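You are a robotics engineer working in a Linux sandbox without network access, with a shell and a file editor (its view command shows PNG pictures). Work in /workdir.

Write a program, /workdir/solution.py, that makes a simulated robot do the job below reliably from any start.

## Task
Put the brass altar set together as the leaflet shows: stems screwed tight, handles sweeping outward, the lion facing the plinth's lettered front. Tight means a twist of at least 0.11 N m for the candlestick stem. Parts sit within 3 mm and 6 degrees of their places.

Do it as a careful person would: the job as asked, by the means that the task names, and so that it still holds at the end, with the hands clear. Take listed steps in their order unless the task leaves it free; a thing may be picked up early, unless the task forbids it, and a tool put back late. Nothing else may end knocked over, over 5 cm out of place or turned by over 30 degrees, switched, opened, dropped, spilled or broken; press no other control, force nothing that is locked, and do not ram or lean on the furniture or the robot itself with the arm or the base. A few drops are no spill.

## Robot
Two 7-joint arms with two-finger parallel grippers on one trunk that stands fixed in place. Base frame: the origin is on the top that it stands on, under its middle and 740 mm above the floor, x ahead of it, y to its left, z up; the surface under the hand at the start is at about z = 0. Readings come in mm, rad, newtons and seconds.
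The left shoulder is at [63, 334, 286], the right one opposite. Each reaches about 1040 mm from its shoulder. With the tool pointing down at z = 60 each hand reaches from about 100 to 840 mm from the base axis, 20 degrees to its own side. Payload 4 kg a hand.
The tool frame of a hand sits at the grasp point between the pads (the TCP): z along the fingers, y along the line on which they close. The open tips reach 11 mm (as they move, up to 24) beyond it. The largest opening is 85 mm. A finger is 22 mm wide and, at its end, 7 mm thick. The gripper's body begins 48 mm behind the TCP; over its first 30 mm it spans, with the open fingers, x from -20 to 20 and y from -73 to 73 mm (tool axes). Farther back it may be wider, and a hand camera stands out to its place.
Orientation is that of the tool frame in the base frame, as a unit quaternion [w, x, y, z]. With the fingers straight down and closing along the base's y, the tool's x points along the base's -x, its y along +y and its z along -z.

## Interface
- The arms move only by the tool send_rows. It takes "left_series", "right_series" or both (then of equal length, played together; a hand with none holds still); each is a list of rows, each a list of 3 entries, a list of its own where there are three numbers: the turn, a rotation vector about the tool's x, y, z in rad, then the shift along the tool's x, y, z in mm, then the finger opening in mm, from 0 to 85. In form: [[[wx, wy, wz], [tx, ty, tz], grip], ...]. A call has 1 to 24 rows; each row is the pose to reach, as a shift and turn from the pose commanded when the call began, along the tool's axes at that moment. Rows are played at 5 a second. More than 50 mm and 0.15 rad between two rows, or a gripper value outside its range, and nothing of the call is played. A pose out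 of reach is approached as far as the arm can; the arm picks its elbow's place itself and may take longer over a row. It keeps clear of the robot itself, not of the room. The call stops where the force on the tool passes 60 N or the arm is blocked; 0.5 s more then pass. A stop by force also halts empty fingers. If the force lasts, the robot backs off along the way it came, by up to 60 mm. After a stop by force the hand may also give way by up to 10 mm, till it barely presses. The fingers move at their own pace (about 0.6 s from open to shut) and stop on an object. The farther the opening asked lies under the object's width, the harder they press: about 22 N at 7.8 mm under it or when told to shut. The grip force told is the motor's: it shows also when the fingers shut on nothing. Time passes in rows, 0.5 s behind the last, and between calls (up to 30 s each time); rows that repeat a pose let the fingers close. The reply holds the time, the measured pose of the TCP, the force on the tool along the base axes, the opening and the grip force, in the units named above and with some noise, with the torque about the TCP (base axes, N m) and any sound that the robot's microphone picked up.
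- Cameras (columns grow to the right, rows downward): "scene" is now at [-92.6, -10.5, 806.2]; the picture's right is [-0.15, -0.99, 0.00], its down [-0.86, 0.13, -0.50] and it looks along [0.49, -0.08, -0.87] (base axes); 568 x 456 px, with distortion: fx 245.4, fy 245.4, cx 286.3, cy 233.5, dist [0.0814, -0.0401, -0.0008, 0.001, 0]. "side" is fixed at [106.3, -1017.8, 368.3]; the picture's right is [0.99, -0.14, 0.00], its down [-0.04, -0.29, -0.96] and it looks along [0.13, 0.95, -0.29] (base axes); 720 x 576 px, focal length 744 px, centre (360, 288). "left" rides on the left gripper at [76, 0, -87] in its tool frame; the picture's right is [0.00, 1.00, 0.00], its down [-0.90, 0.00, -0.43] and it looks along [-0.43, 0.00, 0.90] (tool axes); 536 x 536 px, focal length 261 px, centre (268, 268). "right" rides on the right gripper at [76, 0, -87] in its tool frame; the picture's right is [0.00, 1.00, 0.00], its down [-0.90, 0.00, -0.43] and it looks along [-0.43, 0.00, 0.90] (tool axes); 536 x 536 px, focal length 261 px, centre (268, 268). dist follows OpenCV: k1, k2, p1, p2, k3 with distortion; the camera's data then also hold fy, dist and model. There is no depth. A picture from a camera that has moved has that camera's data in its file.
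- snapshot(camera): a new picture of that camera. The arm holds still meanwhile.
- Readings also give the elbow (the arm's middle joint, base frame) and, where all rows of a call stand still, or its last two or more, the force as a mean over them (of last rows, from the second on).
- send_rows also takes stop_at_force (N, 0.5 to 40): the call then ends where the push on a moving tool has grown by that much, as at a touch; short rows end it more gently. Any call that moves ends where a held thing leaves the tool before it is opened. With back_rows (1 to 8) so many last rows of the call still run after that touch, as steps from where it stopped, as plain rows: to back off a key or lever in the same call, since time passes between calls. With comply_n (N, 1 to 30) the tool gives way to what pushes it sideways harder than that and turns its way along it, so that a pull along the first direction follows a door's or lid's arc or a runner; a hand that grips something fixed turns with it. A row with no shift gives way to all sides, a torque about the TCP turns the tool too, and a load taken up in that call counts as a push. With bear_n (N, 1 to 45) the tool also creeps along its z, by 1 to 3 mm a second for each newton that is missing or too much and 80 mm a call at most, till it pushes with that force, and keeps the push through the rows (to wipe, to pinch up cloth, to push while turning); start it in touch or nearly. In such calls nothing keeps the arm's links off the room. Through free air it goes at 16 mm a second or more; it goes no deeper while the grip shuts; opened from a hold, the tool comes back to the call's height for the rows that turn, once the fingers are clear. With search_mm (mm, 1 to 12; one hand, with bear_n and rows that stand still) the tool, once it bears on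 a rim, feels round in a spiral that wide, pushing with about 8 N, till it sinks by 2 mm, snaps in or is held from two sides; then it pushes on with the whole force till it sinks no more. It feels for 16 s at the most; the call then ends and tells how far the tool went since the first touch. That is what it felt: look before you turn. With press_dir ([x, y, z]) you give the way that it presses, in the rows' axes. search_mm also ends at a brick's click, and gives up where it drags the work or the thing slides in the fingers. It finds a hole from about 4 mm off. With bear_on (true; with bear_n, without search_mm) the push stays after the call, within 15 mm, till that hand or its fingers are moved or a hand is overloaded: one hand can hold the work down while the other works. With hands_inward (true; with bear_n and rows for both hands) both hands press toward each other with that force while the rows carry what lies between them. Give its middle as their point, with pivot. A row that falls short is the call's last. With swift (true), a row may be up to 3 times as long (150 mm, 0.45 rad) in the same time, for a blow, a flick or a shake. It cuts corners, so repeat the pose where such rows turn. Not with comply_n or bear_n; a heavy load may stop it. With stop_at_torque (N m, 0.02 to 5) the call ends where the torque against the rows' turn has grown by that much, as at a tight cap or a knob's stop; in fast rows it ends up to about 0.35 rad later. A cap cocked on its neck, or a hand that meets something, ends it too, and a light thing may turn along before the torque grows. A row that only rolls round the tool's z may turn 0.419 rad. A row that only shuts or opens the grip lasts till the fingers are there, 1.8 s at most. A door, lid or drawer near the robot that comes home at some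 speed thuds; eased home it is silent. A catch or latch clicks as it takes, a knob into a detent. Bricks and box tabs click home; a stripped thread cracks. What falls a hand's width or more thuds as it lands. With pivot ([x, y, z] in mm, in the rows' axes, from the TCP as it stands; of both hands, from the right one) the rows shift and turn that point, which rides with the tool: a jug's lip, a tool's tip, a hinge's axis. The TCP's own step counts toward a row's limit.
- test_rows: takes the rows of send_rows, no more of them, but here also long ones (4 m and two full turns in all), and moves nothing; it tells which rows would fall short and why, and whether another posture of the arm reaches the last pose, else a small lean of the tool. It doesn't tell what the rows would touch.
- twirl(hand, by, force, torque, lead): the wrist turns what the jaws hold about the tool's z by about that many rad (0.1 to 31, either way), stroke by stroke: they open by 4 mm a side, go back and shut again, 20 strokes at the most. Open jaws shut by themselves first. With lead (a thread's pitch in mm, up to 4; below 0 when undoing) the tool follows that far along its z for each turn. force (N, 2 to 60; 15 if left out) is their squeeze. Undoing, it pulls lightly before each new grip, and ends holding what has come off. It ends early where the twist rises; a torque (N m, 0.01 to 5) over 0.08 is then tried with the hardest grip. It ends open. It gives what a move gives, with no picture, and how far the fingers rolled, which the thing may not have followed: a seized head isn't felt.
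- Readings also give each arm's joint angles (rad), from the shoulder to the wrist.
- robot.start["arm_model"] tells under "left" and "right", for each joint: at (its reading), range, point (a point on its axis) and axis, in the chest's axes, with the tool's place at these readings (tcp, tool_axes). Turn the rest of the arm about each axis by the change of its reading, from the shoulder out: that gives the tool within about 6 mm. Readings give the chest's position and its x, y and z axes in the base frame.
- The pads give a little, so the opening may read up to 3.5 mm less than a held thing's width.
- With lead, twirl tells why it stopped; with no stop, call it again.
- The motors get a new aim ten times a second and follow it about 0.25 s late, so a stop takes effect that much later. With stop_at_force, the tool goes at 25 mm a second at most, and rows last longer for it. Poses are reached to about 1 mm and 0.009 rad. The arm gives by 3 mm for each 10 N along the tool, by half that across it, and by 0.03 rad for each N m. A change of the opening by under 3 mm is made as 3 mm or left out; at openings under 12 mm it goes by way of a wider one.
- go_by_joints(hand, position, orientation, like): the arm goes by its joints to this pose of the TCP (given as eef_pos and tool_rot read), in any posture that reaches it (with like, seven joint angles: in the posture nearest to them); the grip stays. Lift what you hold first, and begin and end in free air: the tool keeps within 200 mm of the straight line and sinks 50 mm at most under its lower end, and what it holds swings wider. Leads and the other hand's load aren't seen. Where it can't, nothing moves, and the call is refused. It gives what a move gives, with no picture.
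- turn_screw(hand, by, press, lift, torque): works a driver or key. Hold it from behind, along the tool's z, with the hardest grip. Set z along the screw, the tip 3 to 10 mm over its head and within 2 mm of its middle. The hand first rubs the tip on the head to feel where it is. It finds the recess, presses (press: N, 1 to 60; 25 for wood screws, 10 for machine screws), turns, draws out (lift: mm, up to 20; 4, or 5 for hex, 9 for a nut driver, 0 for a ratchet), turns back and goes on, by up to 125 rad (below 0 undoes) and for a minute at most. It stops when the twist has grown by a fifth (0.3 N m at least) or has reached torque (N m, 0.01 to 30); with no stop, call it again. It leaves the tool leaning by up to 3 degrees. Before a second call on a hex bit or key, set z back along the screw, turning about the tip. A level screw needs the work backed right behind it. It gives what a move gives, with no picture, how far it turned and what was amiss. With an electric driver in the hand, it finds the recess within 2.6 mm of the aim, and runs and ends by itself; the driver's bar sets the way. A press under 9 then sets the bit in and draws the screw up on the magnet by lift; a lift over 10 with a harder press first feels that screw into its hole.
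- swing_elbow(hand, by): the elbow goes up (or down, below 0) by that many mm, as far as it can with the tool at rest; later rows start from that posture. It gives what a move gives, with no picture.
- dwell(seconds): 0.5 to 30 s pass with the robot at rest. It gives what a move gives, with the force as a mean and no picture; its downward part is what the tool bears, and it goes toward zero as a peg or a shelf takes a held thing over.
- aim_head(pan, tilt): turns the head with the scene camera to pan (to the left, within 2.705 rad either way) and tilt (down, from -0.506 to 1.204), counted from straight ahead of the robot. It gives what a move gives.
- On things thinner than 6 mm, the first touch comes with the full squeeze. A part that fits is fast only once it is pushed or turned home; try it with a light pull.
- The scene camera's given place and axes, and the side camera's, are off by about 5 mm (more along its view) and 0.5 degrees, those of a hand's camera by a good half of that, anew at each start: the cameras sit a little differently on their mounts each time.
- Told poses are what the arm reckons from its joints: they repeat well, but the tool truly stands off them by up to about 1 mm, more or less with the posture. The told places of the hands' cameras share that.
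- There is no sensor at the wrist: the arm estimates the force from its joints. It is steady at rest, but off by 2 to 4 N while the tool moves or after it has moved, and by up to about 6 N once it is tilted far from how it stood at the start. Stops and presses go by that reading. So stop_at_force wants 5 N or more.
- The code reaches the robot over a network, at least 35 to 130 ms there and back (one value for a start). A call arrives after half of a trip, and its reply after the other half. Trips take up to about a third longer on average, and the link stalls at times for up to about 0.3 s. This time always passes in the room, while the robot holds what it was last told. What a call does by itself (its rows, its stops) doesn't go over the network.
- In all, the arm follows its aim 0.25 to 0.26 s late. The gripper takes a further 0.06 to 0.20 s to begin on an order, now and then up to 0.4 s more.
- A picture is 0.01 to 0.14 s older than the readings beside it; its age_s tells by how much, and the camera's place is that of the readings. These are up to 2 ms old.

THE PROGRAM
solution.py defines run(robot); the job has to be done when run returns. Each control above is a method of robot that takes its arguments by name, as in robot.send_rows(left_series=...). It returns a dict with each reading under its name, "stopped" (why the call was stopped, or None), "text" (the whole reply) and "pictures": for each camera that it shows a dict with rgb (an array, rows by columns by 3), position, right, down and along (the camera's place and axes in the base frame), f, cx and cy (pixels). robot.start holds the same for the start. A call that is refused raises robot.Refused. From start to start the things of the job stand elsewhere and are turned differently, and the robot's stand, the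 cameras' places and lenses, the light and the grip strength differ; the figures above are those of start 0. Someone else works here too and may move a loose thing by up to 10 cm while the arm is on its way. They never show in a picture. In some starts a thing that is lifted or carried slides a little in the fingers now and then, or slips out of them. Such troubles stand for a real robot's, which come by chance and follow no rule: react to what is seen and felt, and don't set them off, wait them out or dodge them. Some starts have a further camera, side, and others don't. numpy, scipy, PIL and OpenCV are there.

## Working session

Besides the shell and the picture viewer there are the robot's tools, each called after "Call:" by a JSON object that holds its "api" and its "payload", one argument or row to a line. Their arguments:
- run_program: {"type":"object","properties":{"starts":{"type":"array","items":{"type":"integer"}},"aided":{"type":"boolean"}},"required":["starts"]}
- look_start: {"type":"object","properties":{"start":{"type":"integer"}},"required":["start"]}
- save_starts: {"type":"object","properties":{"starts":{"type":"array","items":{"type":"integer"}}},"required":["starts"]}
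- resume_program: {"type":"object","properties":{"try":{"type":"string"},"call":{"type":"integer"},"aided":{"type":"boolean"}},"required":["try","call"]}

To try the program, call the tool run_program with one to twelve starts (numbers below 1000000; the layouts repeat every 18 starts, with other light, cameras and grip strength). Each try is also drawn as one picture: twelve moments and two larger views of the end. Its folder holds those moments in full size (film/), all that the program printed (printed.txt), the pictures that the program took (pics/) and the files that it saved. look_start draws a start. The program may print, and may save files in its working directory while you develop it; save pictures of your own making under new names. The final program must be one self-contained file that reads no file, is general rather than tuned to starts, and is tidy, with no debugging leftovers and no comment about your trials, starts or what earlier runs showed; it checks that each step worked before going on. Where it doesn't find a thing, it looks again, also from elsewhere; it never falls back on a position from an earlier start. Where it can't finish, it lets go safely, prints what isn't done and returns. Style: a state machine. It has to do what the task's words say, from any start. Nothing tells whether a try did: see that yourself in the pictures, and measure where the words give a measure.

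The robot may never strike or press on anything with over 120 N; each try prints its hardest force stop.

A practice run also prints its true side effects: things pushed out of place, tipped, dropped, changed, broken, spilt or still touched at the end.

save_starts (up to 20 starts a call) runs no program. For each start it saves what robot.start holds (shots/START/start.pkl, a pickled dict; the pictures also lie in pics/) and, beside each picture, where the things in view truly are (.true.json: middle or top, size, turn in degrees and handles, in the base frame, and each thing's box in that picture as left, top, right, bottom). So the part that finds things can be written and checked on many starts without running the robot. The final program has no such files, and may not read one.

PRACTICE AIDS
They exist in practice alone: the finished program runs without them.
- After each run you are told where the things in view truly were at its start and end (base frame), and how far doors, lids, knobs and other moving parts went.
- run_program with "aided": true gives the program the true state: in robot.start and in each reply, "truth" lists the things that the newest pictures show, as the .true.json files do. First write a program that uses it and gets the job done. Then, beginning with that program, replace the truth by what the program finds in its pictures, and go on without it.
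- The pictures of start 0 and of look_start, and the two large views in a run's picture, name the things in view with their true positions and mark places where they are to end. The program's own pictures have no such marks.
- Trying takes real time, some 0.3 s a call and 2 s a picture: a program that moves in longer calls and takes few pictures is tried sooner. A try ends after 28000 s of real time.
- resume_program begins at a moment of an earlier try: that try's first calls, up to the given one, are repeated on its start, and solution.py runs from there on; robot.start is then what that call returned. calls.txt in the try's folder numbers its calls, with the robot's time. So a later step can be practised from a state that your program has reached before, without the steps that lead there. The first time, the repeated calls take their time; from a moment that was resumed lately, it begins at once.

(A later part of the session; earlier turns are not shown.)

```bash
cd /workdir && ls && ls src dev && wc -l src/*.py
```

```text
dev
pics
runs
shots
solution.py
src
src_015
src_016
start0
tools_list.py
v
dev:
all_survey.sh
base0.py
build.sh
drop.py
ed.py
env.py
fit2.py
fit3.py
fitshape.py
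guard.py
log.py
looks.py
mont.py
rect.py
shapes0.py
shapes1.py
stats.py
t_crop.py
t_leaf.py
t_load.py
t_oracle.py
t_plan.py
t_side.py
t_survey.py
tmp.py
world.py
x1.py
x2.py
x3.py
x4.py

src:
a_head.py
b_mesh.py
c_models.py
d_vision.py
e_motion.py
f_plan.py
g_assembly.py
   95 src/a_head.py
   73 src/b_mesh.py
  113 src/c_models.py
  514 src/d_vision.py
  263 src/e_motion.py
  214 src/f_plan.py
  474 src/g_assembly.py
 1746 total
```

```bash
cd /workdir && cat src/a_head.py src/b_mesh.py src/c_models.py
```

```text
"""Assemble the brass altar set: urn, handles, lion lid, stems, drip pans and sockets, in the leaflet's order.

Every part has a 3D model whose edges are fitted to the hand cameras' pictures, on the table, in the fingers and
in its place. Grasps and paths are chosen against a model of the hands, the arms and the things on the table.
A state machine (class Assembly) takes each part through look, pick, fit and check, and starts it over when a
check fails. Lengths are in mm, angles in rad, poses are 4 x 4 matrices in the base frame.
"""
import collections
import contextlib
import functools
import itertools

import cv2
import numpy as np
from scipy.spatial import cKDTree
from scipy.spatial.transform import Rotation

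UP = np.array([0.0, 0.0, 1.0])
HANDS = ("left", "right")


# ---------------------------------------------------------------- poses

def pose(position=(0, 0, 0), turn=(0, 0, 0)):
    """Pose from a position and a rotation vector or matrix."""
    T = np.eye(4)
    T[:3, :3] = turn if np.ndim(turn) == 2 else Rotation.from_rotvec(np.array(turn, float)).as_matrix()
    T[:3, 3] = position
    return T


def shift(x=0.0, y=0.0, z=0.0):
    return pose((x, y, z), np.eye(3))


def spin(x=0.0, y=0.0, z=0.0):
    return pose(turn=(x, y, z))


def about_y(angle):
    c, s = np.cos(angle), np.sin(angle)
    return np.array([[c, 0, s], [0, 1, 0], [-s, 0, c]])


def about_z(angle):
    c, s = np.cos(angle), np.sin(angle)
    return np.array([[c, -s, 0], [s, c, 0], [0, 0, 1]])


def swing(start, end):
    """The rotation vector of the shortest turn that takes one direction to another."""
    axis = np.cross(start, end)
    return unit(axis) * np.arctan2(norm(axis), start @ end)


def lifted(T, height):
    return shift(z=height) @ T


def inverse(T):
    return np.linalg.inv(T)


def place(T, points):
    return np.asarray(points, float) @ T[:3, :3].T + T[:3, 3]


def turn_of(T):
    return Rotation.from_matrix(T[:3, :3]).as_rotvec()


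def yaw_of(T):
    return np.arctan2(T[1, 0], T[0, 0])


def lean_of(T):
    """Angle between a pose's z axis and the vertical."""
    return np.arccos(np.clip(T[2, 2], -1, 1))


def norm(v):
    return np.linalg.norm(v, axis=-1)


def unit(v):
    return v / np.maximum(norm(v), 1e-12)[..., None]


def wrap(angle):
    return (angle + np.pi) % (2 * np.pi) - np.pi


def distance(A, B):
    return norm(A[:3, 3] - B[:3, 3])


# ---------------------------------------------------------------- meshes

class Solid:
    """A closed surface through a series of rings; capped at both ends unless the series is a loop."""

    def __init__(self, rings, loop=False):
        self.rings = np.asarray(rings, float)
        count, n = self.rings.shape[:2]
        index = np.arange(count * n).reshape(count, n)
        below, above = (index, np.roll(index, -1, 0)) if loop else (index[:-1], index[1:])
        faces = [np.stack([below, np.roll(below, -1, 1), np.roll(above, -1, 1)], -1),
                 np.stack([below, np.roll(above, -1, 1), above], -1)]
        if not loop:
            faces += [np.stack([np.roll(index[0], -1), index[0], np.full(n, count * n)], -1),
                      np.stack([index[-1], np.roll(index[-1], -1), np.full(n, count * n + 1)], -1)]
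        self.points = np.vstack([self.rings.reshape(-1, 3), self.rings[[0, -1]].mean(1)])
        self.faces = np.vstack([f.reshape(-1, 3) for f in faces])
        if np.linalg.det(self.points[self.faces]).sum() < 0:
            self.faces = self.faces[:, ::-1]


def lathe(profile, at=np.eye(4), sides=40, loop=False):
    """A turned solid from its (radius, height) profile."""
    a = np.arange(sides) * 2 * np.pi / sides
    return Solid([place(at, np.c_[r * np.cos(a), r * np.sin(a), np.full(sides, z)]) for r, z in profile], loop)


def block(sections, at=np.eye(4)):
    """A solid of rectangular sections, each (half length, half width, height)."""
    return Solid([place(at, [(-x, -y, z), (x, -y, z), (x, y, z), (-x, y, z)]) for x, y, z in sections])


def egg(centre, radii, pitch=0.0, sides=14):
    a = np.linspace(0.2, np.pi - 0.2, sides // 2 + 1)
    return lathe(np.c_[np.sin(a), -np.cos(a)], pose(centre, (pitch, 0, 0)) @ np.diag([*radii, 1]), sides)


class Shape:
    """Solids joined into one rigid thing, with points along all edges and over the surface."""

    def __init__(self, *solids, spacing=1.5):
        self.solids = solids
        starts = np.cumsum([0] + [len(s.points) for s in solids])
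        self.points = np.vstack([s.points for s in solids])
        self.faces = np.vstack([s.faces + start for s, start in zip(solids, starts)])
        self.corners = self.points[self.faces]
        areas = np.cross(self.corners[:, 1] - self.corners[:, 0], self.corners[:, 2] - self.corners[:, 0])
        self.normals = unit(areas)
        self.low, self.high = self.points.min(0), self.points.max(0)
        self.middle = (self.low + self.high) / 2
        self.radius = norm(self.points - self.middle).max()
        self.slabs = [s.rings[i:i + 2].reshape(-1, 3) for s in solids for i in range(len(s.rings) - 1)]

        ends = np.sort(np.stack([self.faces, np.roll(self.faces, -1, 1)], -1).reshape(-1, 2), 1)
        order = np.lexsort(ends.T)
        ends, sides = ends[order[::2]], (order // 3).reshape(-1, 2)
        bend = (self.normals[sides[:, 0]] * self.normals[sides[:, 1]]).sum(1)
        ends, sides, bend = ends[bend < 0.99999], sides[bend < 0.99999], bend[bend < 0.99999]
        span = self.points[ends[:, 1]] - self.points[ends[:, 0]]
        counts = np.ceil(norm(span) / spacing).astype(int)
        edge = np.repeat(np.arange(len(ends)), counts)
        along = np.concatenate([(np.arange(c) + 0.5) / c for c in counts])
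        self.edge_points = self.points[ends[edge, 0]] + span[edge] * along[:, None]
        self.edge_ways, self.edge_sides, self.edge_sharp = unit(span)[edge], sides[edge], bend[edge] < 0.7

        random = np.random.default_rng(0)
        weights = norm(areas)
        picks = random.choice(len(weights), int(weights.sum() / spacing ** 2 / 4) + 1, p=weights / weights.sum())
        skin = np.einsum("ij,ijk->ik", random.dirichlet((1, 1, 1), len(picks)), self.corners[picks])
        cloud = np.vstack([self.points, self.edge_points, skin])
        self.cloud = cloud[np.unique(np.round(cloud / (2.5 * spacing)), axis=0, return_index=True)[1]]


# ---------------------------------------------------------------- the hand

TOOL_DOWN = spin(y=np.pi)
CAMERA = pose((76.3, 0, -86.8), np.array([[0, 1, 0], [-0.90283, 0, -0.43], [-0.43, 0, 0.90283]]).T)


def tip_reach(opening):
    """How far the finger tips stand beyond the TCP."""
    return np.sqrt(57.15 ** 2 - (opening / 2 - 6.2) ** 2) - 33.15


def hand_boxes(opening):
    """Boxes (pose, half sizes) in the tool frame that cover the hand; the first two are the pads."""
    def box(x0, x1, y0, y1, z0, z1):
        return shift((x0 + x1) / 2, (y0 + y1) / 2, (z0 + z1) / 2), np.abs([x1 - x0, y1 - y0, z1 - z0]) / 2

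    def link(y0, z0, y1, z1, width, thickness):
        return (pose((0, (y0 + y1) / 2, (z0 + z1) / 2), (np.arctan2(y0 - y1, z1 - z0), 0, 0)),
                np.array([width, thickness, np.hypot(y1 - y0, z1 - z0) + thickness]) / 2)

    half, tip = opening / 2, tip_reach(opening)
    fingers = [(box(-11, 11, s * half, s * (half + 7), tip - 37.5, tip),
                box(-7.5, 7.5, s * (half + 7), s * (half + 13), tip - 38, tip - 6),
                link(s * (half + 7), tip - 42, s * (half + 26), tip - 51, 29, 13),
                link(s * (half + 26), tip - 51, s * (61 + opening / 14), -65 - opening / 4, 29, 13),
                link(s * (half + 7), tip - 43, s * 12.7, -78, 37, 13)) for s in (-1, 1)]
    return [*itertools.chain(*zip(*fingers)),
            box(-16, 16, -43, 43, -100, -48), box(-38, 38, -38, 38, -190, -98), box(-46, 46, -46, 46, -355, -190),
            box(-58, -33, -16, 16, -123, -82), box(60, 98, -15, 15, -117, -82), box(30, 62, -6, 6, -128, -102),
            box(35, 82, -47, 47, -178, -128)]


def hand_screens(tool, opening, margin=1.2):
    """The fingers and the palm as things that hide what lies behind them; a little larger, but not between the pads."""
    solids = [block([(x + margin, y + margin, -z - margin), (x + margin, y + margin, z + margin)], T)
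              for T, (x, y, z) in hand_boxes(opening + 2.5 * margin)[:11]]
    return [Thing("hand", tool, shape=Shape(*solids, spacing=50))]


# ---------------------------------------------------------------- the parts (front is -y, z is up when assembled)

PLINTH_TOP, FOOT_X, FOOT_TOP, LEG_CIRCLE, STAND_TOP = 22.0, 110.0, 52.0, 30.0, 20.0
PIN_LENGTH, LUG_X, LUG_TOP, URN_TOP, PLUG_LENGTH, STEM_SHOULDER, PAN_FLOOR = 8.0, 49.0, 78.0, 102.0, 6.0, 77.0, 3.0
TENON_LENGTH, STUD_LENGTH, PEG_LENGTH = 11.0, 9.0, 13.0
LEGS = [spin(z=a) @ shift(LEG_CIRCLE) for a in np.radians([-90, 30, 150])]


def foot_solid(at):
    return lathe([(32, 22), (32, 26.7), (25, 38), (12, 48), (12, FOOT_TOP), (2.9, FOOT_TOP), (2.9, 59.5), (1.8, 61)], at)


def plinth_solids():
    rings = [lathe([(7.6, 21), (7.6, 22.5), (3.7, 22.5), (3.7, 22.05)], leg, 20) for leg in LEGS]
    return [block([(150, 55, 0), (150, 55, PLINTH_TOP)]), foot_solid(shift(-FOOT_X)), foot_solid(shift(FOOT_X)), *rings]


def urn_solids():
    body = lathe([(14, 32), (30.3, 37.6), (38.2, 47.9), (41.7, 55.5), (41.7, 68), (37.6, 73), (24, 82), (24, 98.1),
                  (26, 99), (26, URN_TOP), (19.9, URN_TOP), (19.9, 66), (14, 56), (6, 51)])
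    leg = [(2.2, 0), (3.2, 1.2), (3.2, PIN_LENGTH), (7, PIN_LENGTH), (7, 12.7), (4.7, 17), (6.3, 29.8), (9.4, 40), (6.4, 46)]
    lug = [(9.8, 8.3, 62.3), (9.8, 8.3, LUG_TOP), (4.5, 4.5, LUG_TOP), (4.5, 4.5, 66)]
    return [body, *(lathe(leg, at, 16) for at in LEGS), block(lug, shift(-LUG_X)), block(lug, shift(LUG_X))]


def handle_solids(at=np.eye(4)):
    """The handle sweeps toward +x; its origin is where the tenon leaves it."""
    sections = [(8.7, 0, -7.6, 0), (3.9, 20.3, -9.8, 22.4), (6.4, 33.9, -6.4, 41.1), (12.5, 42.8, 0.8, 53.9),
                (23.5, 46.8, 14.9, 60.7)]
    blade = Solid([place(at, [(a, -5.8, b), (c, -5.8, d), (c, 5.8, d), (a, 5.8, b)]) for a, b, c, d in sections])
    return [blade, block([(2.9, 2.9, -TENON_LENGTH), (4, 4, -9), (4, 4, 1)], at)]


def lid_solids():
    dome = lathe([(18.5, 0), (19.5, PLUG_LENGTH), (26.5, PLUG_LENGTH), (26.5, 9.2), (23.5, 14.8), (18.3, 19.4), (8.1, 23.5)])
    lion = [egg((0, 3.4, 30.4), (8.7, 10.1, 8.4)), egg((0, -1.2, 40.6), (6.7, 6.3, 9.9)),
            egg((0, -1.7, 52.1), (9.3, 6.8, 8.4)), egg((0, -6, 52.5), (7.8, 7.1, 6.6)),
            egg((0, -12.5, 50.1), (4.1, 3.1, 3.8)), egg((0, 13.5, 40.2), (3.7, 3.8, 8.7), -0.29)]
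    for side in (-1, 1):
        lion += [egg((6 * side, -4.5, 60.2), (2.1, 1.2, 3.2), sides=8),
                 lathe([(2.6, 0), (2.6, 19.3)], pose((4.9 * side, -9.4, 22.4), (-0.177, 0, 0)), 8)]
    vents = [egg((19.85 * np.cos(a), 19.85 * np.sin(a), 17.2), (2.3, 2.3, 1.2), sides=8) for a in np.arange(8) * np.pi / 4]
    return [dome, *lion, *vents]


def leaflet_solids():
    """A board that leans back on two fins."""
    fins = [Solid([[(x + dx, *corner) for corner in ((-92, 0), (52, 0), (22, 210))] for dx in (-1, 1)]) for x in (-120, 120)]
    return [Solid([LEAFLET_BOARD, LEAFLET_BOARD + (0, 3, 0)]), *fins]


LEAFLET_BOARD = np.array([(-210, -96, 0), (210, -96, 0), (210, 50, 265), (-210, 50, 265)], float)
RACK_SLOTS = [shift(-40, 0, STAND_TOP), shift(25, 0, STAND_TOP)]
STAND = block([(60, 22.5, 0), (60, 22.5, STAND_TOP)])
SHAPES = {
    "plinth": Shape(*plinth_solids()),
    "feet": Shape(*plinth_solids()[1:], spacing=4),
    "leaflet": Shape(*leaflet_solids(), spacing=4),
    "urn": Shape(*urn_solids()),
    "handle": Shape(*handle_solids(), spacing=1),
    "stand": Shape(STAND),
    "rack": Shape(STAND, *handle_solids(RACK_SLOTS[0]), *handle_solids(RACK_SLOTS[1])),
    "lid": Shape(*lid_solids()),
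    "stem": Shape(lathe([(3.1, 10), (3.1, 0), (14, 0), (14, 11.1), (8, 15.2), (7.2, 21.3), (13.5, 30.4), (13.5, 44.3),
                         (7, 54.5), (6, 66.4), (10.9, 72.6), (10.9, STEM_SHOULDER), (3.9, STEM_SHOULDER), (3.9, 87.5),
                         (2.4, 90)]), spacing=1),
    "pan": Shape(lathe([(4.35, 0), (10, 0), (27, 4.4), (27, 12.6), (24.5, 12.6), (24.5, 4.8), (4.35, PAN_FLOOR)],
                       loop=True)),
    "socket": Shape(lathe([(4.3, 10), (4.3, 0), (10.3, 0), (10.3, 3.3), (9.5, 6.7), (11.3, 13.3), (11.3, 27.2), (13.4, 30.6),
                           (13.4, 31), (11.8, 31), (9.4, 15)]), spacing=1),
}
ROUND = ("stem", "pan", "socket")
```

```bash
cd /workdir && cat src/d_vision.py
```

```text
# ---------------------------------------------------------------- pictures and edge fitting

class Thing:
    """A shape at a pose. If it has a base (what it sits in or on, or is held by), it moves with that."""

    def __init__(self, kind, T, base=None, shape=None):
        self.kind, self.shape = kind, shape or SHAPES[kind]
        self.put(T, base)

    def put(self, T, base=None):
        self.base, self.T = base, T

    @property
    def T(self):
        return self.local if self.base is None else self.base.T @ self.local

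    @T.setter
    def T(self, T):
        self.local = T if self.base is None else inverse(self.base.T) @ T

    @property
    def bases(self):
        return [] if self.base is None else [self.base, *self.base.bases]

    @property
    def middle(self):
        return place(self.T, self.shape.middle)

    @property
    def bottom(self):
        return place(self.T, self.shape.points)[:, 2].min()

    @property
    def level(self):
        """Whether it stands on the table, upright or on its head."""
        return abs(self.T[2, 2]) > 0.997 and abs(self.bottom) < 4


def besides(things, thing):
    return [other for other in things if other is not thing]


def brass_parts(things):
    """Those of the things that show yellow; of the plinth, its feet."""
    return [Thing("feet", thing.T) if thing.kind == "plinth" else thing for thing in things if thing.kind != "leaflet"]


def camera_pose(picture):
    axes = np.array([picture["right"], picture["down"], picture["along"]], float).T
    return pose(picture["position"], Rotation.from_matrix(axes).as_matrix())


class View:
    """One picture, with the pose of its camera (x right, y down, z along the view)."""

    def __init__(self, picture, mount=None, screens=()):
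        rgb = np.ascontiguousarray(picture["rgb"][..., :3])
        self.f, self.centre = picture["f"], np.array([picture["cx"], picture["cy"]]) - 0.5
        if picture.get("dist") is not None:
            K = np.array([[self.f, 0, self.centre[0]], [0, picture.get("fy", self.f), self.centre[1]], [0, 0, 1]])
            rgb = cv2.undistort(rgb, K, np.array(picture["dist"], float), None, K * [1, self.f / K[1, 1], 1] ** np.eye(3))
        self.told = camera_pose(picture)
        self.mount = np.eye(4) if mount is None else mount
        self.screens = list(screens)
        self.size = np.array(rgb.shape[1::-1])
        self.colour = rgb.astype(np.float32) / self.white(rgb)
        red, green, blue = cv2.split(cv2.GaussianBlur(self.colour, (0, 0), 0.7))
        self.yellow = (green - blue) / (red + green + blue + 0.06)
        self.redness = (red - green) / (red + green + blue + 0.06)
        self.screened = self.silhouette(self.screens)
        self.brass = (self.yellow > 0.075) & (self.redness < 0.09 + 0.9 * self.yellow) & ~self.screened

    @staticmethod
    def white(rgb):
        """The colour of the table's top: the usual one among the bright and nearly grey pixels."""
        pixels = rgb[::4, ::4].reshape(-1, 3).astype(np.float32)
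        grey = pixels[np.ptp(pixels, axis=1) < 0.22 * pixels.max(1) + 1]
        if len(grey) < 50:
            return np.float32([170, 170, 170])
        level = grey.sum(1)
        return np.maximum(np.median(grey[level >= 0.75 * np.percentile(level, 97)], axis=0), 40)

    @property
    def T(self):
        return self.told @ self.mount

    def project(self, points):
        """Pixels and depths of points."""
        local = place(inverse(self.T), points)
        return self.f * local[..., :2] / np.maximum(local[..., 2:], 1.0) + self.centre, local[..., 2]

    def inside(self, pixels, border=0):
        return ((pixels >= border) & (pixels <= self.size - 1 - border)).all(-1)

    def ground(self, pixels, height):
        """Where the rays through pixels meet a level plane."""
        local = (np.asarray(pixels, float) - self.centre) / self.f
        rays = np.concatenate([local, np.ones_like(local[..., :1])], -1) @ self.T[:3, :3].T
        return self.T[:3, 3] + rays * (height - self.T[2, 3]) / np.minimum(rays[..., 2:], -1e-3)

    def silhouette(self, things, corner=(0, 0), size=None):
        """Mask of things in the picture, or in a window of it."""
        mask = np.zeros(tuple(self.size if size is None else size)[::-1], np.uint8)
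        for thing in things:
            slabs = thing.shape.slabs
            pixels, depth = self.project(place(thing.T, np.vstack(slabs)))
            pixels = np.clip((pixels - corner) * 8, -8e4, 8e4).round().astype(np.int32)
            start = 0
            for slab in slabs:
                span = slice(start, start + len(slab))
                start += len(slab)
                if depth[span].max() > 10:
                    cv2.fillConvexPoly(mask, cv2.convexHull(pixels[span]), 1, cv2.LINE_8, 3)
        return mask.astype(bool)

    def hidden(self, points, things):
        """Which points lie behind any of the things."""
        eye = self.T[:3, 3]
        rays = points - eye
        lengths = norm(rays)
        hidden = np.zeros(len(points), bool)
        for thing in things:
            to_middle = thing.middle - eye
            near = np.flatnonzero(~hidden & (norm(np.cross(rays, to_middle)) < thing.shape.radius * lengths))
            if not len(near):
                continue
            back = inverse(thing.T)
            corners = thing.shape.corners - place(back, eye)
            offsets = (thing.shape.normals * corners[:, 0]).sum(1)
            corners, normals, offsets = corners[offsets < 0], thing.shape.normals[offsets < 0], offsets[offsets < 0]
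            ways = (unit(rays[near]) @ thing.T[:3, :3]).astype(np.float32)
            within = np.ones((len(near), len(corners)), bool)
            for i in range(3):
                within &= ways @ np.cross(corners[:, i], corners[:, i - 1]).T.astype(np.float32) >= 0
            ray, face = np.nonzero(within)
            reach = offsets[face] / np.minimum((ways[ray] * normals[face]).sum(1), -1e-9)
            hidden[near[ray[reach < lengths[near[ray]] - 1.0]]] = True
        return hidden

    def edges(self, thing, others=(), gap=2.5):
        """Indices of a thing's edge points that show in this picture, about gap pixels apart."""
        shape = thing.shape
        eye = place(inverse(thing.T), self.T[:3, 3])
        front = ((eye - shape.corners[:, 0]) * shape.normals).sum(1) > 0
        facing = front[shape.edge_sides].sum(1)
        index = np.flatnonzero((facing == 1) | ((facing == 2) & shape.edge_sharp))
        points = place(thing.T, shape.edge_points[index])
        pixels, depth = self.project(points)
        across = norm(np.cross(unit(shape.edge_points[index] - eye), shape.edge_ways[index]))
        keep = np.flatnonzero(self.inside(pixels, 4) & (depth > 25) & (across > 0.25))
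        keep = keep[np.unique(np.round(pixels[keep] / gap) @ [1, 4096], return_index=True)[1]]
        return index[keep[~self.hidden(points[keep], [thing, *others, *self.screens])]]

    def match(self, thing, index, reach, masks=None):
        """Look across each edge point for an edge in the picture, up to reach pixels away.

        With masks (of the thing, and of other brass), only the outline counts, and only where yellow ends.
        Gives the points, how far off the edges lie (pixels), how that changes as a point moves, a weight,
        and the edges' normals in the picture.
        """
        points = place(thing.T, thing.shape.edge_points[index])
        pixels, depth = self.project(points)
        ways = unit(self.project(points + 0.1 * thing.shape.edge_ways[index] @ thing.T[:3, :3].T)[0] - pixels)
        normals = ways[:, ::-1] * [1, -1]
        steps = np.arange(-reach - 1.5, reach + 1.6, 0.5)

        def across(image, offsets):
            grids = [(pixels + side * ways)[:, None] + offsets[:, None] * normals[:, None] for side in (-1, 0, 1)]
            return sum(cv2.remap(image, grid.astype(np.float32), None, cv2.INTER_CUBIC,
                                 borderMode=cv2.BORDER_REPLICATE) for grid in grids) / 3

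        if masks is None:
            profile = across(self.colour, steps)
            slope, faint = norm(profile[:, 2:] - profile[:, :-2]), 0.05
        else:
            own, other = (across(mask, np.array([-2.0, 2.0])) > 0.5 for mask in masks)
            outward = (own[:, 0].astype(int) - own[:, 1]) * ~(other & ~own).any(1)
            profile = across(self.yellow, steps) * outward[:, None]
            slope, faint = np.maximum(profile[:, :-2] - profile[:, 2:], 0), 0.015
        slope = (slope[:, :-2] + 2 * slope[:, 1:-1] + slope[:, 2:]) / 4
        before, here, after, steps = slope[:, :-2], slope[:, 1:-1], slope[:, 2:], steps[3:-3]
        merit = ((here >= before) & (here > after)) * here / (here + 1.6 * faint) * np.exp(-(steps / reach) ** 2)
        rows, best = np.arange(len(index)), merit.argmax(1)
        before, here, after = before[rows, best], here[rows, best], after[rows, best]
        misses = steps[best] + 0.25 * (before - after) / np.minimum(before - 2 * here + after, -1e-6)
        weights = np.where(merit[rows, best] > 0, here ** 2 / (here ** 2 + faint ** 2), 0)
        towards = (normals * (pixels - self.centre)).sum(1, keepdims=True)
        slopes = np.hstack([normals * self.f, -towards]) / depth[:, None] @ self.T[:3, :3].T
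        return points, np.where(weights > 0, misses, reach), slopes, weights, normals

    def contrast(self, thing, others=()):
        """How much more brass a thing's silhouette is than the band around it, and how much of it is in view."""
        centre, depth = self.project(thing.middle)
        reach = 1.5 * thing.shape.radius * self.f / max(depth, 30) + 6
        corner, end = np.clip([centre - reach, centre + reach], 0, self.size).astype(int)
        if (end - corner).min() < 4:
            return 0.0, 0.0
        window = np.s_[corner[1]:end[1], corner[0]:end[0]]
        mask = self.silhouette([thing], corner, end - corner)
        seen = ~self.screened[window] & ~grown(self.silhouette(brass_parts(others), corner, end - corner), 1)
        inner, band = ~grown(~mask, 1) & seen, grown(mask, 4) & ~grown(mask, 1) & seen
        if min(inner.sum(), band.sum()) < 12:
            return 0.0, 0.0
        brass = self.brass[window]
        return brass[inner].mean() - brass[band].mean(), np.sqrt(inner.sum()) * seen[mask].mean()


def grown(mask, pixels):
    disc = cv2.getStructuringElement(cv2.MORPH_ELLIPSE, (2 * pixels + 1,) * 2)
    return cv2.dilate(mask.astype(np.uint8), disc).astype(bool)


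# How far a thing is expected to turn about three axes and to shift along them, and the reaches of a fit's rounds.
FIXED = (1e-4,) * 6
ON_TABLE = (1e-4, 1e-4, 0.5, 20, 20, 0.4)
TUMBLED = (0.06, 0.06, 0.5, 20, 20, 2)
IN_PLACE = (0.004, 0.004, 0.006, 0.3, 0.3, 0.2)
ASKEW = (0.06, 0.06, 0.06, 2, 2, 2)
IN_FINGERS = (0.01, 0.015, 0.02, 0.25, 0.3, 0.35)
SHAKEN = (0.025, 0.05, 0.025, 0.6, 0.35, 1.5)
COARSE, MEDIUM, FINE = (12, 8, 5, 3, 2, 1.5, 1.5), (5, 3, 2, 1.5, 1.5), (3, 2, 1.5, 1.5)


def fit(thing, views, freedom=ON_TABLE, reaches=FINE, others=(), axes=np.eye(3), mount=None):
    """Move a thing until its edges lie on the pictures' edges; gives the share of its edges that then match.

    The others hide parts of it, and those that ride on it count with it. With mount, the correction to the pose
    of the views' camera is adjusted too, in place. Edges of all directions weigh alike in the share.
    """
    stiffness = np.diag(np.array([*freedom, 0.008, 0.008, 0.008, 4, 4, 4][:6 if mount is None else 12]) ** -2.0)
    if thing.kind in ROUND:
        stiffness[:3, :3] += 1e4 * np.outer(thing.T[:3, 2] @ axes, thing.T[:3, 2] @ axes)
    moved = np.zeros(len(stiffness))
    everything = [thing, *besides(others, thing)]
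    group = [other for other in everything if other is thing or thing in other.bases]
    for count, reach in enumerate(reaches):
        if count == 0 or reaches[count - 1] >= 3:
            shown = [(view, member, view.edges(member, besides(everything, member))) for view in views for member in group]
            shown = [entry for entry in shown if len(entry[2]) >= 8]
            if not shown:
                return 0.0
        centre, matches = thing.middle, []
        for view, member, index in shown:
            masks = None
            if reach > 3 and member.kind != "plinth":
                masks = [view.silhouette(things).astype(np.float32)
                         for things in ([member], brass_parts(besides(everything, member)))]
            points, miss, slopes, weight, normal = view.match(member, index, reach, masks)
            row = [np.cross(points - centre, slopes) @ axes, slopes @ axes]
            if mount is not None:
                camera = view.T
                row += [-np.cross(points - camera[:3, 3], slopes) @ camera[:3, :3], -slopes @ camera[:3, :3]]
            matches.append((np.hstack(row), miss, weight, normal))
        rows, misses, weights, normals = map(np.concatenate, zip(*matches))
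        step = np.zeros(len(moved))
        for scale in (0.7, 0.4, 0.25):
            trust = weights / (1 + ((misses - rows @ step) / (scale * reach)) ** 2) ** 2 / max(1, reach / 2) ** 2
            weighted = rows.T * trust
            step = np.linalg.solve(weighted @ rows + stiffness, weighted @ misses - stiffness @ moved)
        moved += step
        thing.T = pose(centre + axes @ step[3:6], axes @ step[:3]) @ pose(-centre) @ thing.T
        if mount is not None:
            mount[:] = mount @ pose(step[9:], step[6:9])
    hits = (np.abs(misses - rows @ step) < 0.8) * np.minimum(1, 2 * weights)
    return np.sqrt(max(0.0, np.linalg.det(normals.T * hits @ normals)) / np.linalg.det(normals.T @ normals + np.eye(2)))


def nearest_views(thing, views, count=5):
    views = [view for view in views if view.inside(view.project(thing.middle)[0], 6)]
    return sorted(views, key=lambda view: norm(view.T[:3, 3] - thing.middle))[:count]


def contrast(thing, views, others):
    """How much more brass than its surroundings a thing is in the pictures; high if they can't tell."""
    contrasts = [view.contrast(thing, besides(others, thing)) for view in nearest_views(thing, views)]
    values, weights = np.transpose([*contrasts, (0.7, 2.0)])
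    return max(0.0, np.average(values, weights=weights))


def evidence(thing, views, others=(), tumbled=False):
    """Fit a guess and tell how well the pictures bear it out, from 0 to 1. Unusual poses count a little less."""
    tumbled = tumbled or not thing.level
    share = fit(thing, nearest_views(thing, views), TUMBLED if tumbled else ON_TABLE, COARSE, others)
    return np.sqrt(share) * contrast(thing, views, others) - 0.04 * tumbled - 0.04 * (thing.T[2, 2] < -0.9)


# ---------------------------------------------------------------- finding things

def resting(kind, T):
    """A pose turned as T, in which a part touches the table and has its middle over the origin."""
    shape, T = SHAPES[kind], pose(turn=T[:3, :3])
    return pose(-place(T, shape.middle) * [1, 1, 0] - place(T, shape.points)[:, 2].min() * UP) @ T


def rests(kind, tilts, bearings=(0,)):
    """Poses on the table of a part that is tipped over by the tilts toward the bearings (degrees)."""
    return [resting(kind, spin(y=tilt) @ spin(z=-bearing)) for tilt in np.radians(tilts) for bearing in np.radians(bearings)]


LAID_OUT = {kind: rests(kind, (0, 91) if kind == "stem" else (0,))
            for kind in ("urn", "lid", "stem", "pan", "socket", "rack", "stand")}
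FALLEN = {
    "urn": rests("urn", (90, 70, 114), (90, 270, 50, 130, 230, 310)) + rests("urn", (140,), (40, 140, 220, 320))
    + rests("urn", (180,)),
    "handle": rests("handle", (90,), (90, 270)) + rests("handle", (72,)) + rests("handle", (100,), (180,)),
    "lid": rests("lid", (108,), range(0, 360, 45)),
    "stem": rests("stem", (91,)),
    "pan": rests("pan", (180,)),
    "socket": rests("socket", (86, 180)),
}
FLOORS = {"plinth": PLINTH_TOP, "stand": STAND_TOP}
ANYHOW = {kind: LAID_OUT.get(kind, [])[:1] + poses for kind, poses in FALLEN.items()}


def yaw_choices(kind, T, count):
    return [0.0] if kind in ROUND and abs(T[2, 2]) > 0.99 else np.arange(count) * 2 * np.pi / count


def floors(spot, known):
    """The heights that something near a spot may rest at."""
    return [0, *(FLOORS[thing.kind] for thing in known if thing.kind in FLOORS
                 and (np.abs(place(inverse(thing.T), spot)[:2]) < thing.shape.high[:2] + 20).all())]


def guesses(view, poses, known):
    """Things whose silhouettes are like the brass patches that the known things don't account for.

    poses gives, for each kind that is sought, the ways in which it may rest.
    """
    explained = grown(view.silhouette(brass_parts(known)), 2)
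    mask = cv2.morphologyEx(view.brass.astype(np.uint8), cv2.MORPH_CLOSE, np.ones((3, 3), np.uint8)) & ~explained
    _, labels, boxes, centres = cv2.connectedComponentsWithStats(mask.astype(np.uint8))
    blind = view.screened | explained
    found = []
    for label, (area, centre) in enumerate(zip(boxes[1:, 4], centres[1:]), 1):
        spot = view.ground(centre, 20)
        scale = view.f / max(view.project(spot)[1], 1)
        if not (150 < area / scale ** 2 < 16000 and area > 25 and on_table(spot)):
            continue
        corner = np.maximum(centre - 110 * scale, 0).astype(int)
        end = np.minimum(centre + 110 * scale, view.size).astype(int)
        window = np.s_[corner[1]:end[1], corner[0]:end[0]]
        patch, seen = labels[window] == label, ~blind[window]

        def likeness(kind, T):
            height = place(T, SHAPES[kind].middle)[2]
            thing = Thing(kind, pose(view.ground(centre, height) * [1, 1, 0]) @ T)
            drawn = view.silhouette([thing], corner, end - corner)
            moments = cv2.moments((drawn & seen).astype(np.uint8))
            if not moments["m00"]:
                return 0.0, thing
            middle = np.array([moments["m10"], moments["m01"]]) / moments["m00"] + corner
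            thing.T = pose(view.ground(centre, height) - view.ground(middle, height)) @ thing.T
            drawn = np.roll(drawn, np.round(centre - middle).astype(int), (1, 0)) & seen
            return np.count_nonzero(drawn & patch) / np.count_nonzero(drawn | patch), thing

        ranked = []
        for kind, floor in itertools.product(poses, floors(spot, known)):
            for rest in poses[kind] if 0.25 < area / scale ** 2 / SHAPES[kind].radius ** 2 < 4.5 else ():
                tries = sorted(((*likeness(kind, pose((0, 0, floor), (0, 0, yaw)) @ rest), yaw)
                                for yaw in yaw_choices(kind, rest, 24)), key=lambda entry: -entry[0])
                ranked += tries[:1] + [entry for entry in tries if abs(wrap(entry[2] - tries[0][2])) > 1.5][:1]
        ranked.sort(key=lambda entry: -entry[0])
        found += [thing for value, thing, _ in ranked[:4] if value > max(0.5, ranked[0][0] - 0.15)]
    return found


def alike(a, b, reach):
    """Whether two things are the same kind in nearly the same pose."""
    between = inverse(a.T) @ b.T
    angle = lean_of(between) if a.kind in ROUND else norm(turn_of(between))
    return a.kind == b.kind and norm(a.middle - b.middle) < reach and angle < 0.2


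def overlap(a, b):
    """Whether either thing's middle lies within the other's box."""
    return any((np.abs(place(inverse(q.T), p.middle) - q.shape.middle) < (q.shape.high - q.shape.low) / 2 + 3).all()
               or norm((p.middle - q.middle)[:2]) < 15 for p, q in ((a, b), (b, a)))


def lookalikes(thing):
    """The poses of a thing that are easily taken for its own, beginning with that."""
    centre = pose(thing.middle)
    turns = [spin(z=yaw) for yaw in yaw_choices(thing.kind, thing.T, 8 if thing.kind == "lid" and thing.T[2, 2] > 0.9 else 2)]
    if thing.kind in ("pan", "socket") and len(turns) == 1:
        turns.append(spin(y=np.pi))
    return [centre @ turn @ inverse(centre) @ thing.T for turn in turns]


def settle(thing, views, others, lead=0.0):
    """Give a thing the lookalike pose that the pictures bear out best, if by a lead; it may also lie aslant."""
    tries = [Thing(thing.kind, T) for T in lookalikes(thing)]
    scores = [evidence(guess, views, besides(others, thing)) for guess in tries]
    best = np.argmax(scores) if max(scores) > scores[0] + lead else 0
    thing.T, free = tries[best].T, Thing(thing.kind, tries[best].T)
    if thing.level and evidence(free, views, besides(others, thing), True) > scores[best] + 0.03:
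        thing.T = free.T


def detect(views, wanted, known, poses, least=0.4):
    """The wanted kinds of things (each as often as it is listed) that the pictures show besides the known ones."""
    poses = {kind: poses[kind] for kind in poses if kind in wanted}
    tried, rated = [], []
    for view in views if poses else ():
        for thing in guesses(view, poses, known):
            if not any(alike(thing, other, 5) for other in tried):
                tried += [Thing(thing.kind, thing.T), thing]
                rated.append((evidence(thing, views, known), thing))
    found, wanted = [], list(wanted)
    for score, thing in sorted(rated, key=lambda entry: -entry[0]):
        if score > least and thing.kind in wanted and not any(overlap(thing, other) for other in found):
            found.append(thing)
            wanted.remove(thing.kind)
    for thing in found:
        settle(thing, views, [*known, *found])
    return found


def detect_plinth(views, riders=()):
    """The plinth's pose, from its dark red top; its three holes, or the parts that ride on it, tell its front."""
    tried, rated = [], []
    for view in views:
        red = (view.redness > 0.08) & (view.yellow < 0.05) & (view.colour[..., 0] < 0.9) & ~view.screened
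        red = cv2.morphologyEx(red.astype(np.uint8), cv2.MORPH_OPEN, np.ones((2, 2), np.uint8))
        red = cv2.morphologyEx(red, cv2.MORPH_CLOSE, np.ones((9, 9), np.uint8))
        for outline in cv2.findContours(red, cv2.RETR_EXTERNAL, cv2.CHAIN_APPROX_SIMPLE)[0]:
            points = view.ground(outline[:, 0], 0.7 * PLINTH_TOP)[:, :2].astype(np.float32)
            centre, sides, degrees = cv2.minAreaRect(points)
            if not (on_table(centre) and 270 < max(sides) < 345 and 85 < min(sides) < 150):
                continue
            for flip in (0, np.pi):
                start = pose((*centre, 0), (0, 0, np.radians(degrees) + np.pi / 2 * (sides[1] > sides[0]) + flip))
                plinth = Thing("plinth", start)
                if not any(alike(plinth, other, 8) for other in tried):
                    parts = [Thing(part.kind, start @ inverse(part.bases[-1].T) @ part.T, plinth) for part in riders]
                    rated.append((fit(plinth, views, reaches=COARSE, others=parts), plinth.T))
                    tried += [Thing("plinth", start), plinth]
    share, T = max(rated, key=lambda entry: entry[0], default=(0, None))
    return T if share > 0.3 else None


def detect_handles(stand, views, others, least):
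    """The handles that stand in the stand's slots, whichever way round it is, the surest first."""
    rated = []
    for flip, slot in itertools.product((0, np.pi), RACK_SLOTS):
        handle = Thing("handle", stand.T @ spin(z=flip) @ slot, stand)
        rated.append((fit(handle, nearest_views(handle, views), IN_PLACE, FINE, others), flip, handle))
    rated.sort(key=lambda entry: -entry[0])
    return [handle for share, flip, handle in rated if share > least and flip == rated[0][1]]


def detect_seated(seat, views, others):
    """The part that the pictures show in a seat, at home or askew; None if they show none."""
    home = Thing(seat.kind, seat.T)
    share = fit(home, views, IN_PLACE, FINE, others)
    tries = [Thing(seat.kind, lifted(seat.T, height * seat.depth)) for height in (0, 0.5, 1)]
    shares = [fit(guess, views, ASKEW, MEDIUM, others) for guess in tries]
    part, share = (tries[np.argmax(shares)], max(shares)) if max(shares) > share + 0.1 else (home, share)
    return part if share > 0.42 else None


def detect_load(part, contact, view, others):
    """Fit a held part to its hand's picture; it may have slid down, or swung about its contact with the pads.

    Tells how well the picture bears it out.
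    """
    def attempt(T, freedom, reaches):
        guess = Thing(part.kind, T)
        share = fit(guess, [view], freedom, reaches, others, part.base.T[:3, :3])
        return share * min(1.0, 0.3 + contrast(guess, [view], others)), guess.T

    pivot = pose(place(part.T, contact), part.base.T[:3, :3])
    slid = [lifted(part.T, -drop) for drop in range(2, 42, 2)]
    swung = [pivot @ spin(y=angle) @ inverse(pivot) @ part.T for angle in np.arange(-1.2, 1.21, 0.06)]
    score, best = attempt(part.T, IN_FINGERS, FINE)
    for poses in (slid, swung):
        if score < 0.75:
            likely = sorted((attempt(T, IN_FINGERS, (3,)) for T in poses), key=lambda entry: -entry[0])[:4]
            other, T = max((attempt(T, SHAKEN, MEDIUM) for _, T in likely), key=lambda entry: entry[0])
            score, best = (other, T) if other > score + 0.07 else (score, best)
    part.T = best
    return score


def detect_leaflets(view):
    """The leaflets that stand along the far side of the work, from their outlines in the head's picture."""
    grey = cv2.GaussianBlur(np.log(view.colour + 0.1), (0, 0), 0.9)
    slopes = np.stack([cv2.Sobel(grey, cv2.CV_32F, *order) / 8 for order in ((1, 0), (0, 1))], -1)
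    bearings = np.arange(12) * np.pi / 12
    strength = norm(np.moveaxis(slopes @ [np.cos(bearings), np.sin(bearings)], 2, -1))
    strength = np.maximum(strength - np.roll(strength, 6, -1), 0)
    strength = strength / (strength + 0.02)
    spots = np.stack(np.meshgrid(np.arange(440, 680, 5), np.arange(-900, 900, 5), [0]), -1).reshape(-1, 3)
    best, yaws = np.zeros(len(spots)), np.zeros(len(spots))
    for yaw in np.add.outer([-np.pi / 2, np.pi / 2], np.arange(-0.27, 0.28, 0.03)).ravel():
        corners = view.project(spots[:, None] + place(spin(z=yaw), LEAFLET_BOARD))[0].astype(np.float32)
        sides = np.roll(corners, -1, 1) - corners
        across = np.round(np.arctan2(sides[..., 0], -sides[..., 1]) * 12 / np.pi).astype(int) % 12
        pixels = np.round(corners + np.linspace(0.03, 0.97, 14)[:, None, None, None] * sides).astype(int)
        x, y = np.moveaxis(np.clip(pixels, 0, view.size - 1), -1, 0)
        score = np.sqrt((strength[y, x, across] * view.inside(pixels)).mean(0)).mean(1) ** 2
        best, yaws = np.maximum(score, best), np.where(score > best, yaw, yaws)
    leaflets = []
    for _ in range(3):
        i = best.argmax()
        if best[i] > 0.42:
            leaflets.append(Thing("leaflet", pose(spots[i], (0, 0, yaws[i]))))
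        best[np.abs(spots[:, 1] - spots[i, 1]) < 400] = 0
    return leaflets


def on_table(point):
    return -60 < point[0] < 620 and abs(point[1]) < 800
```

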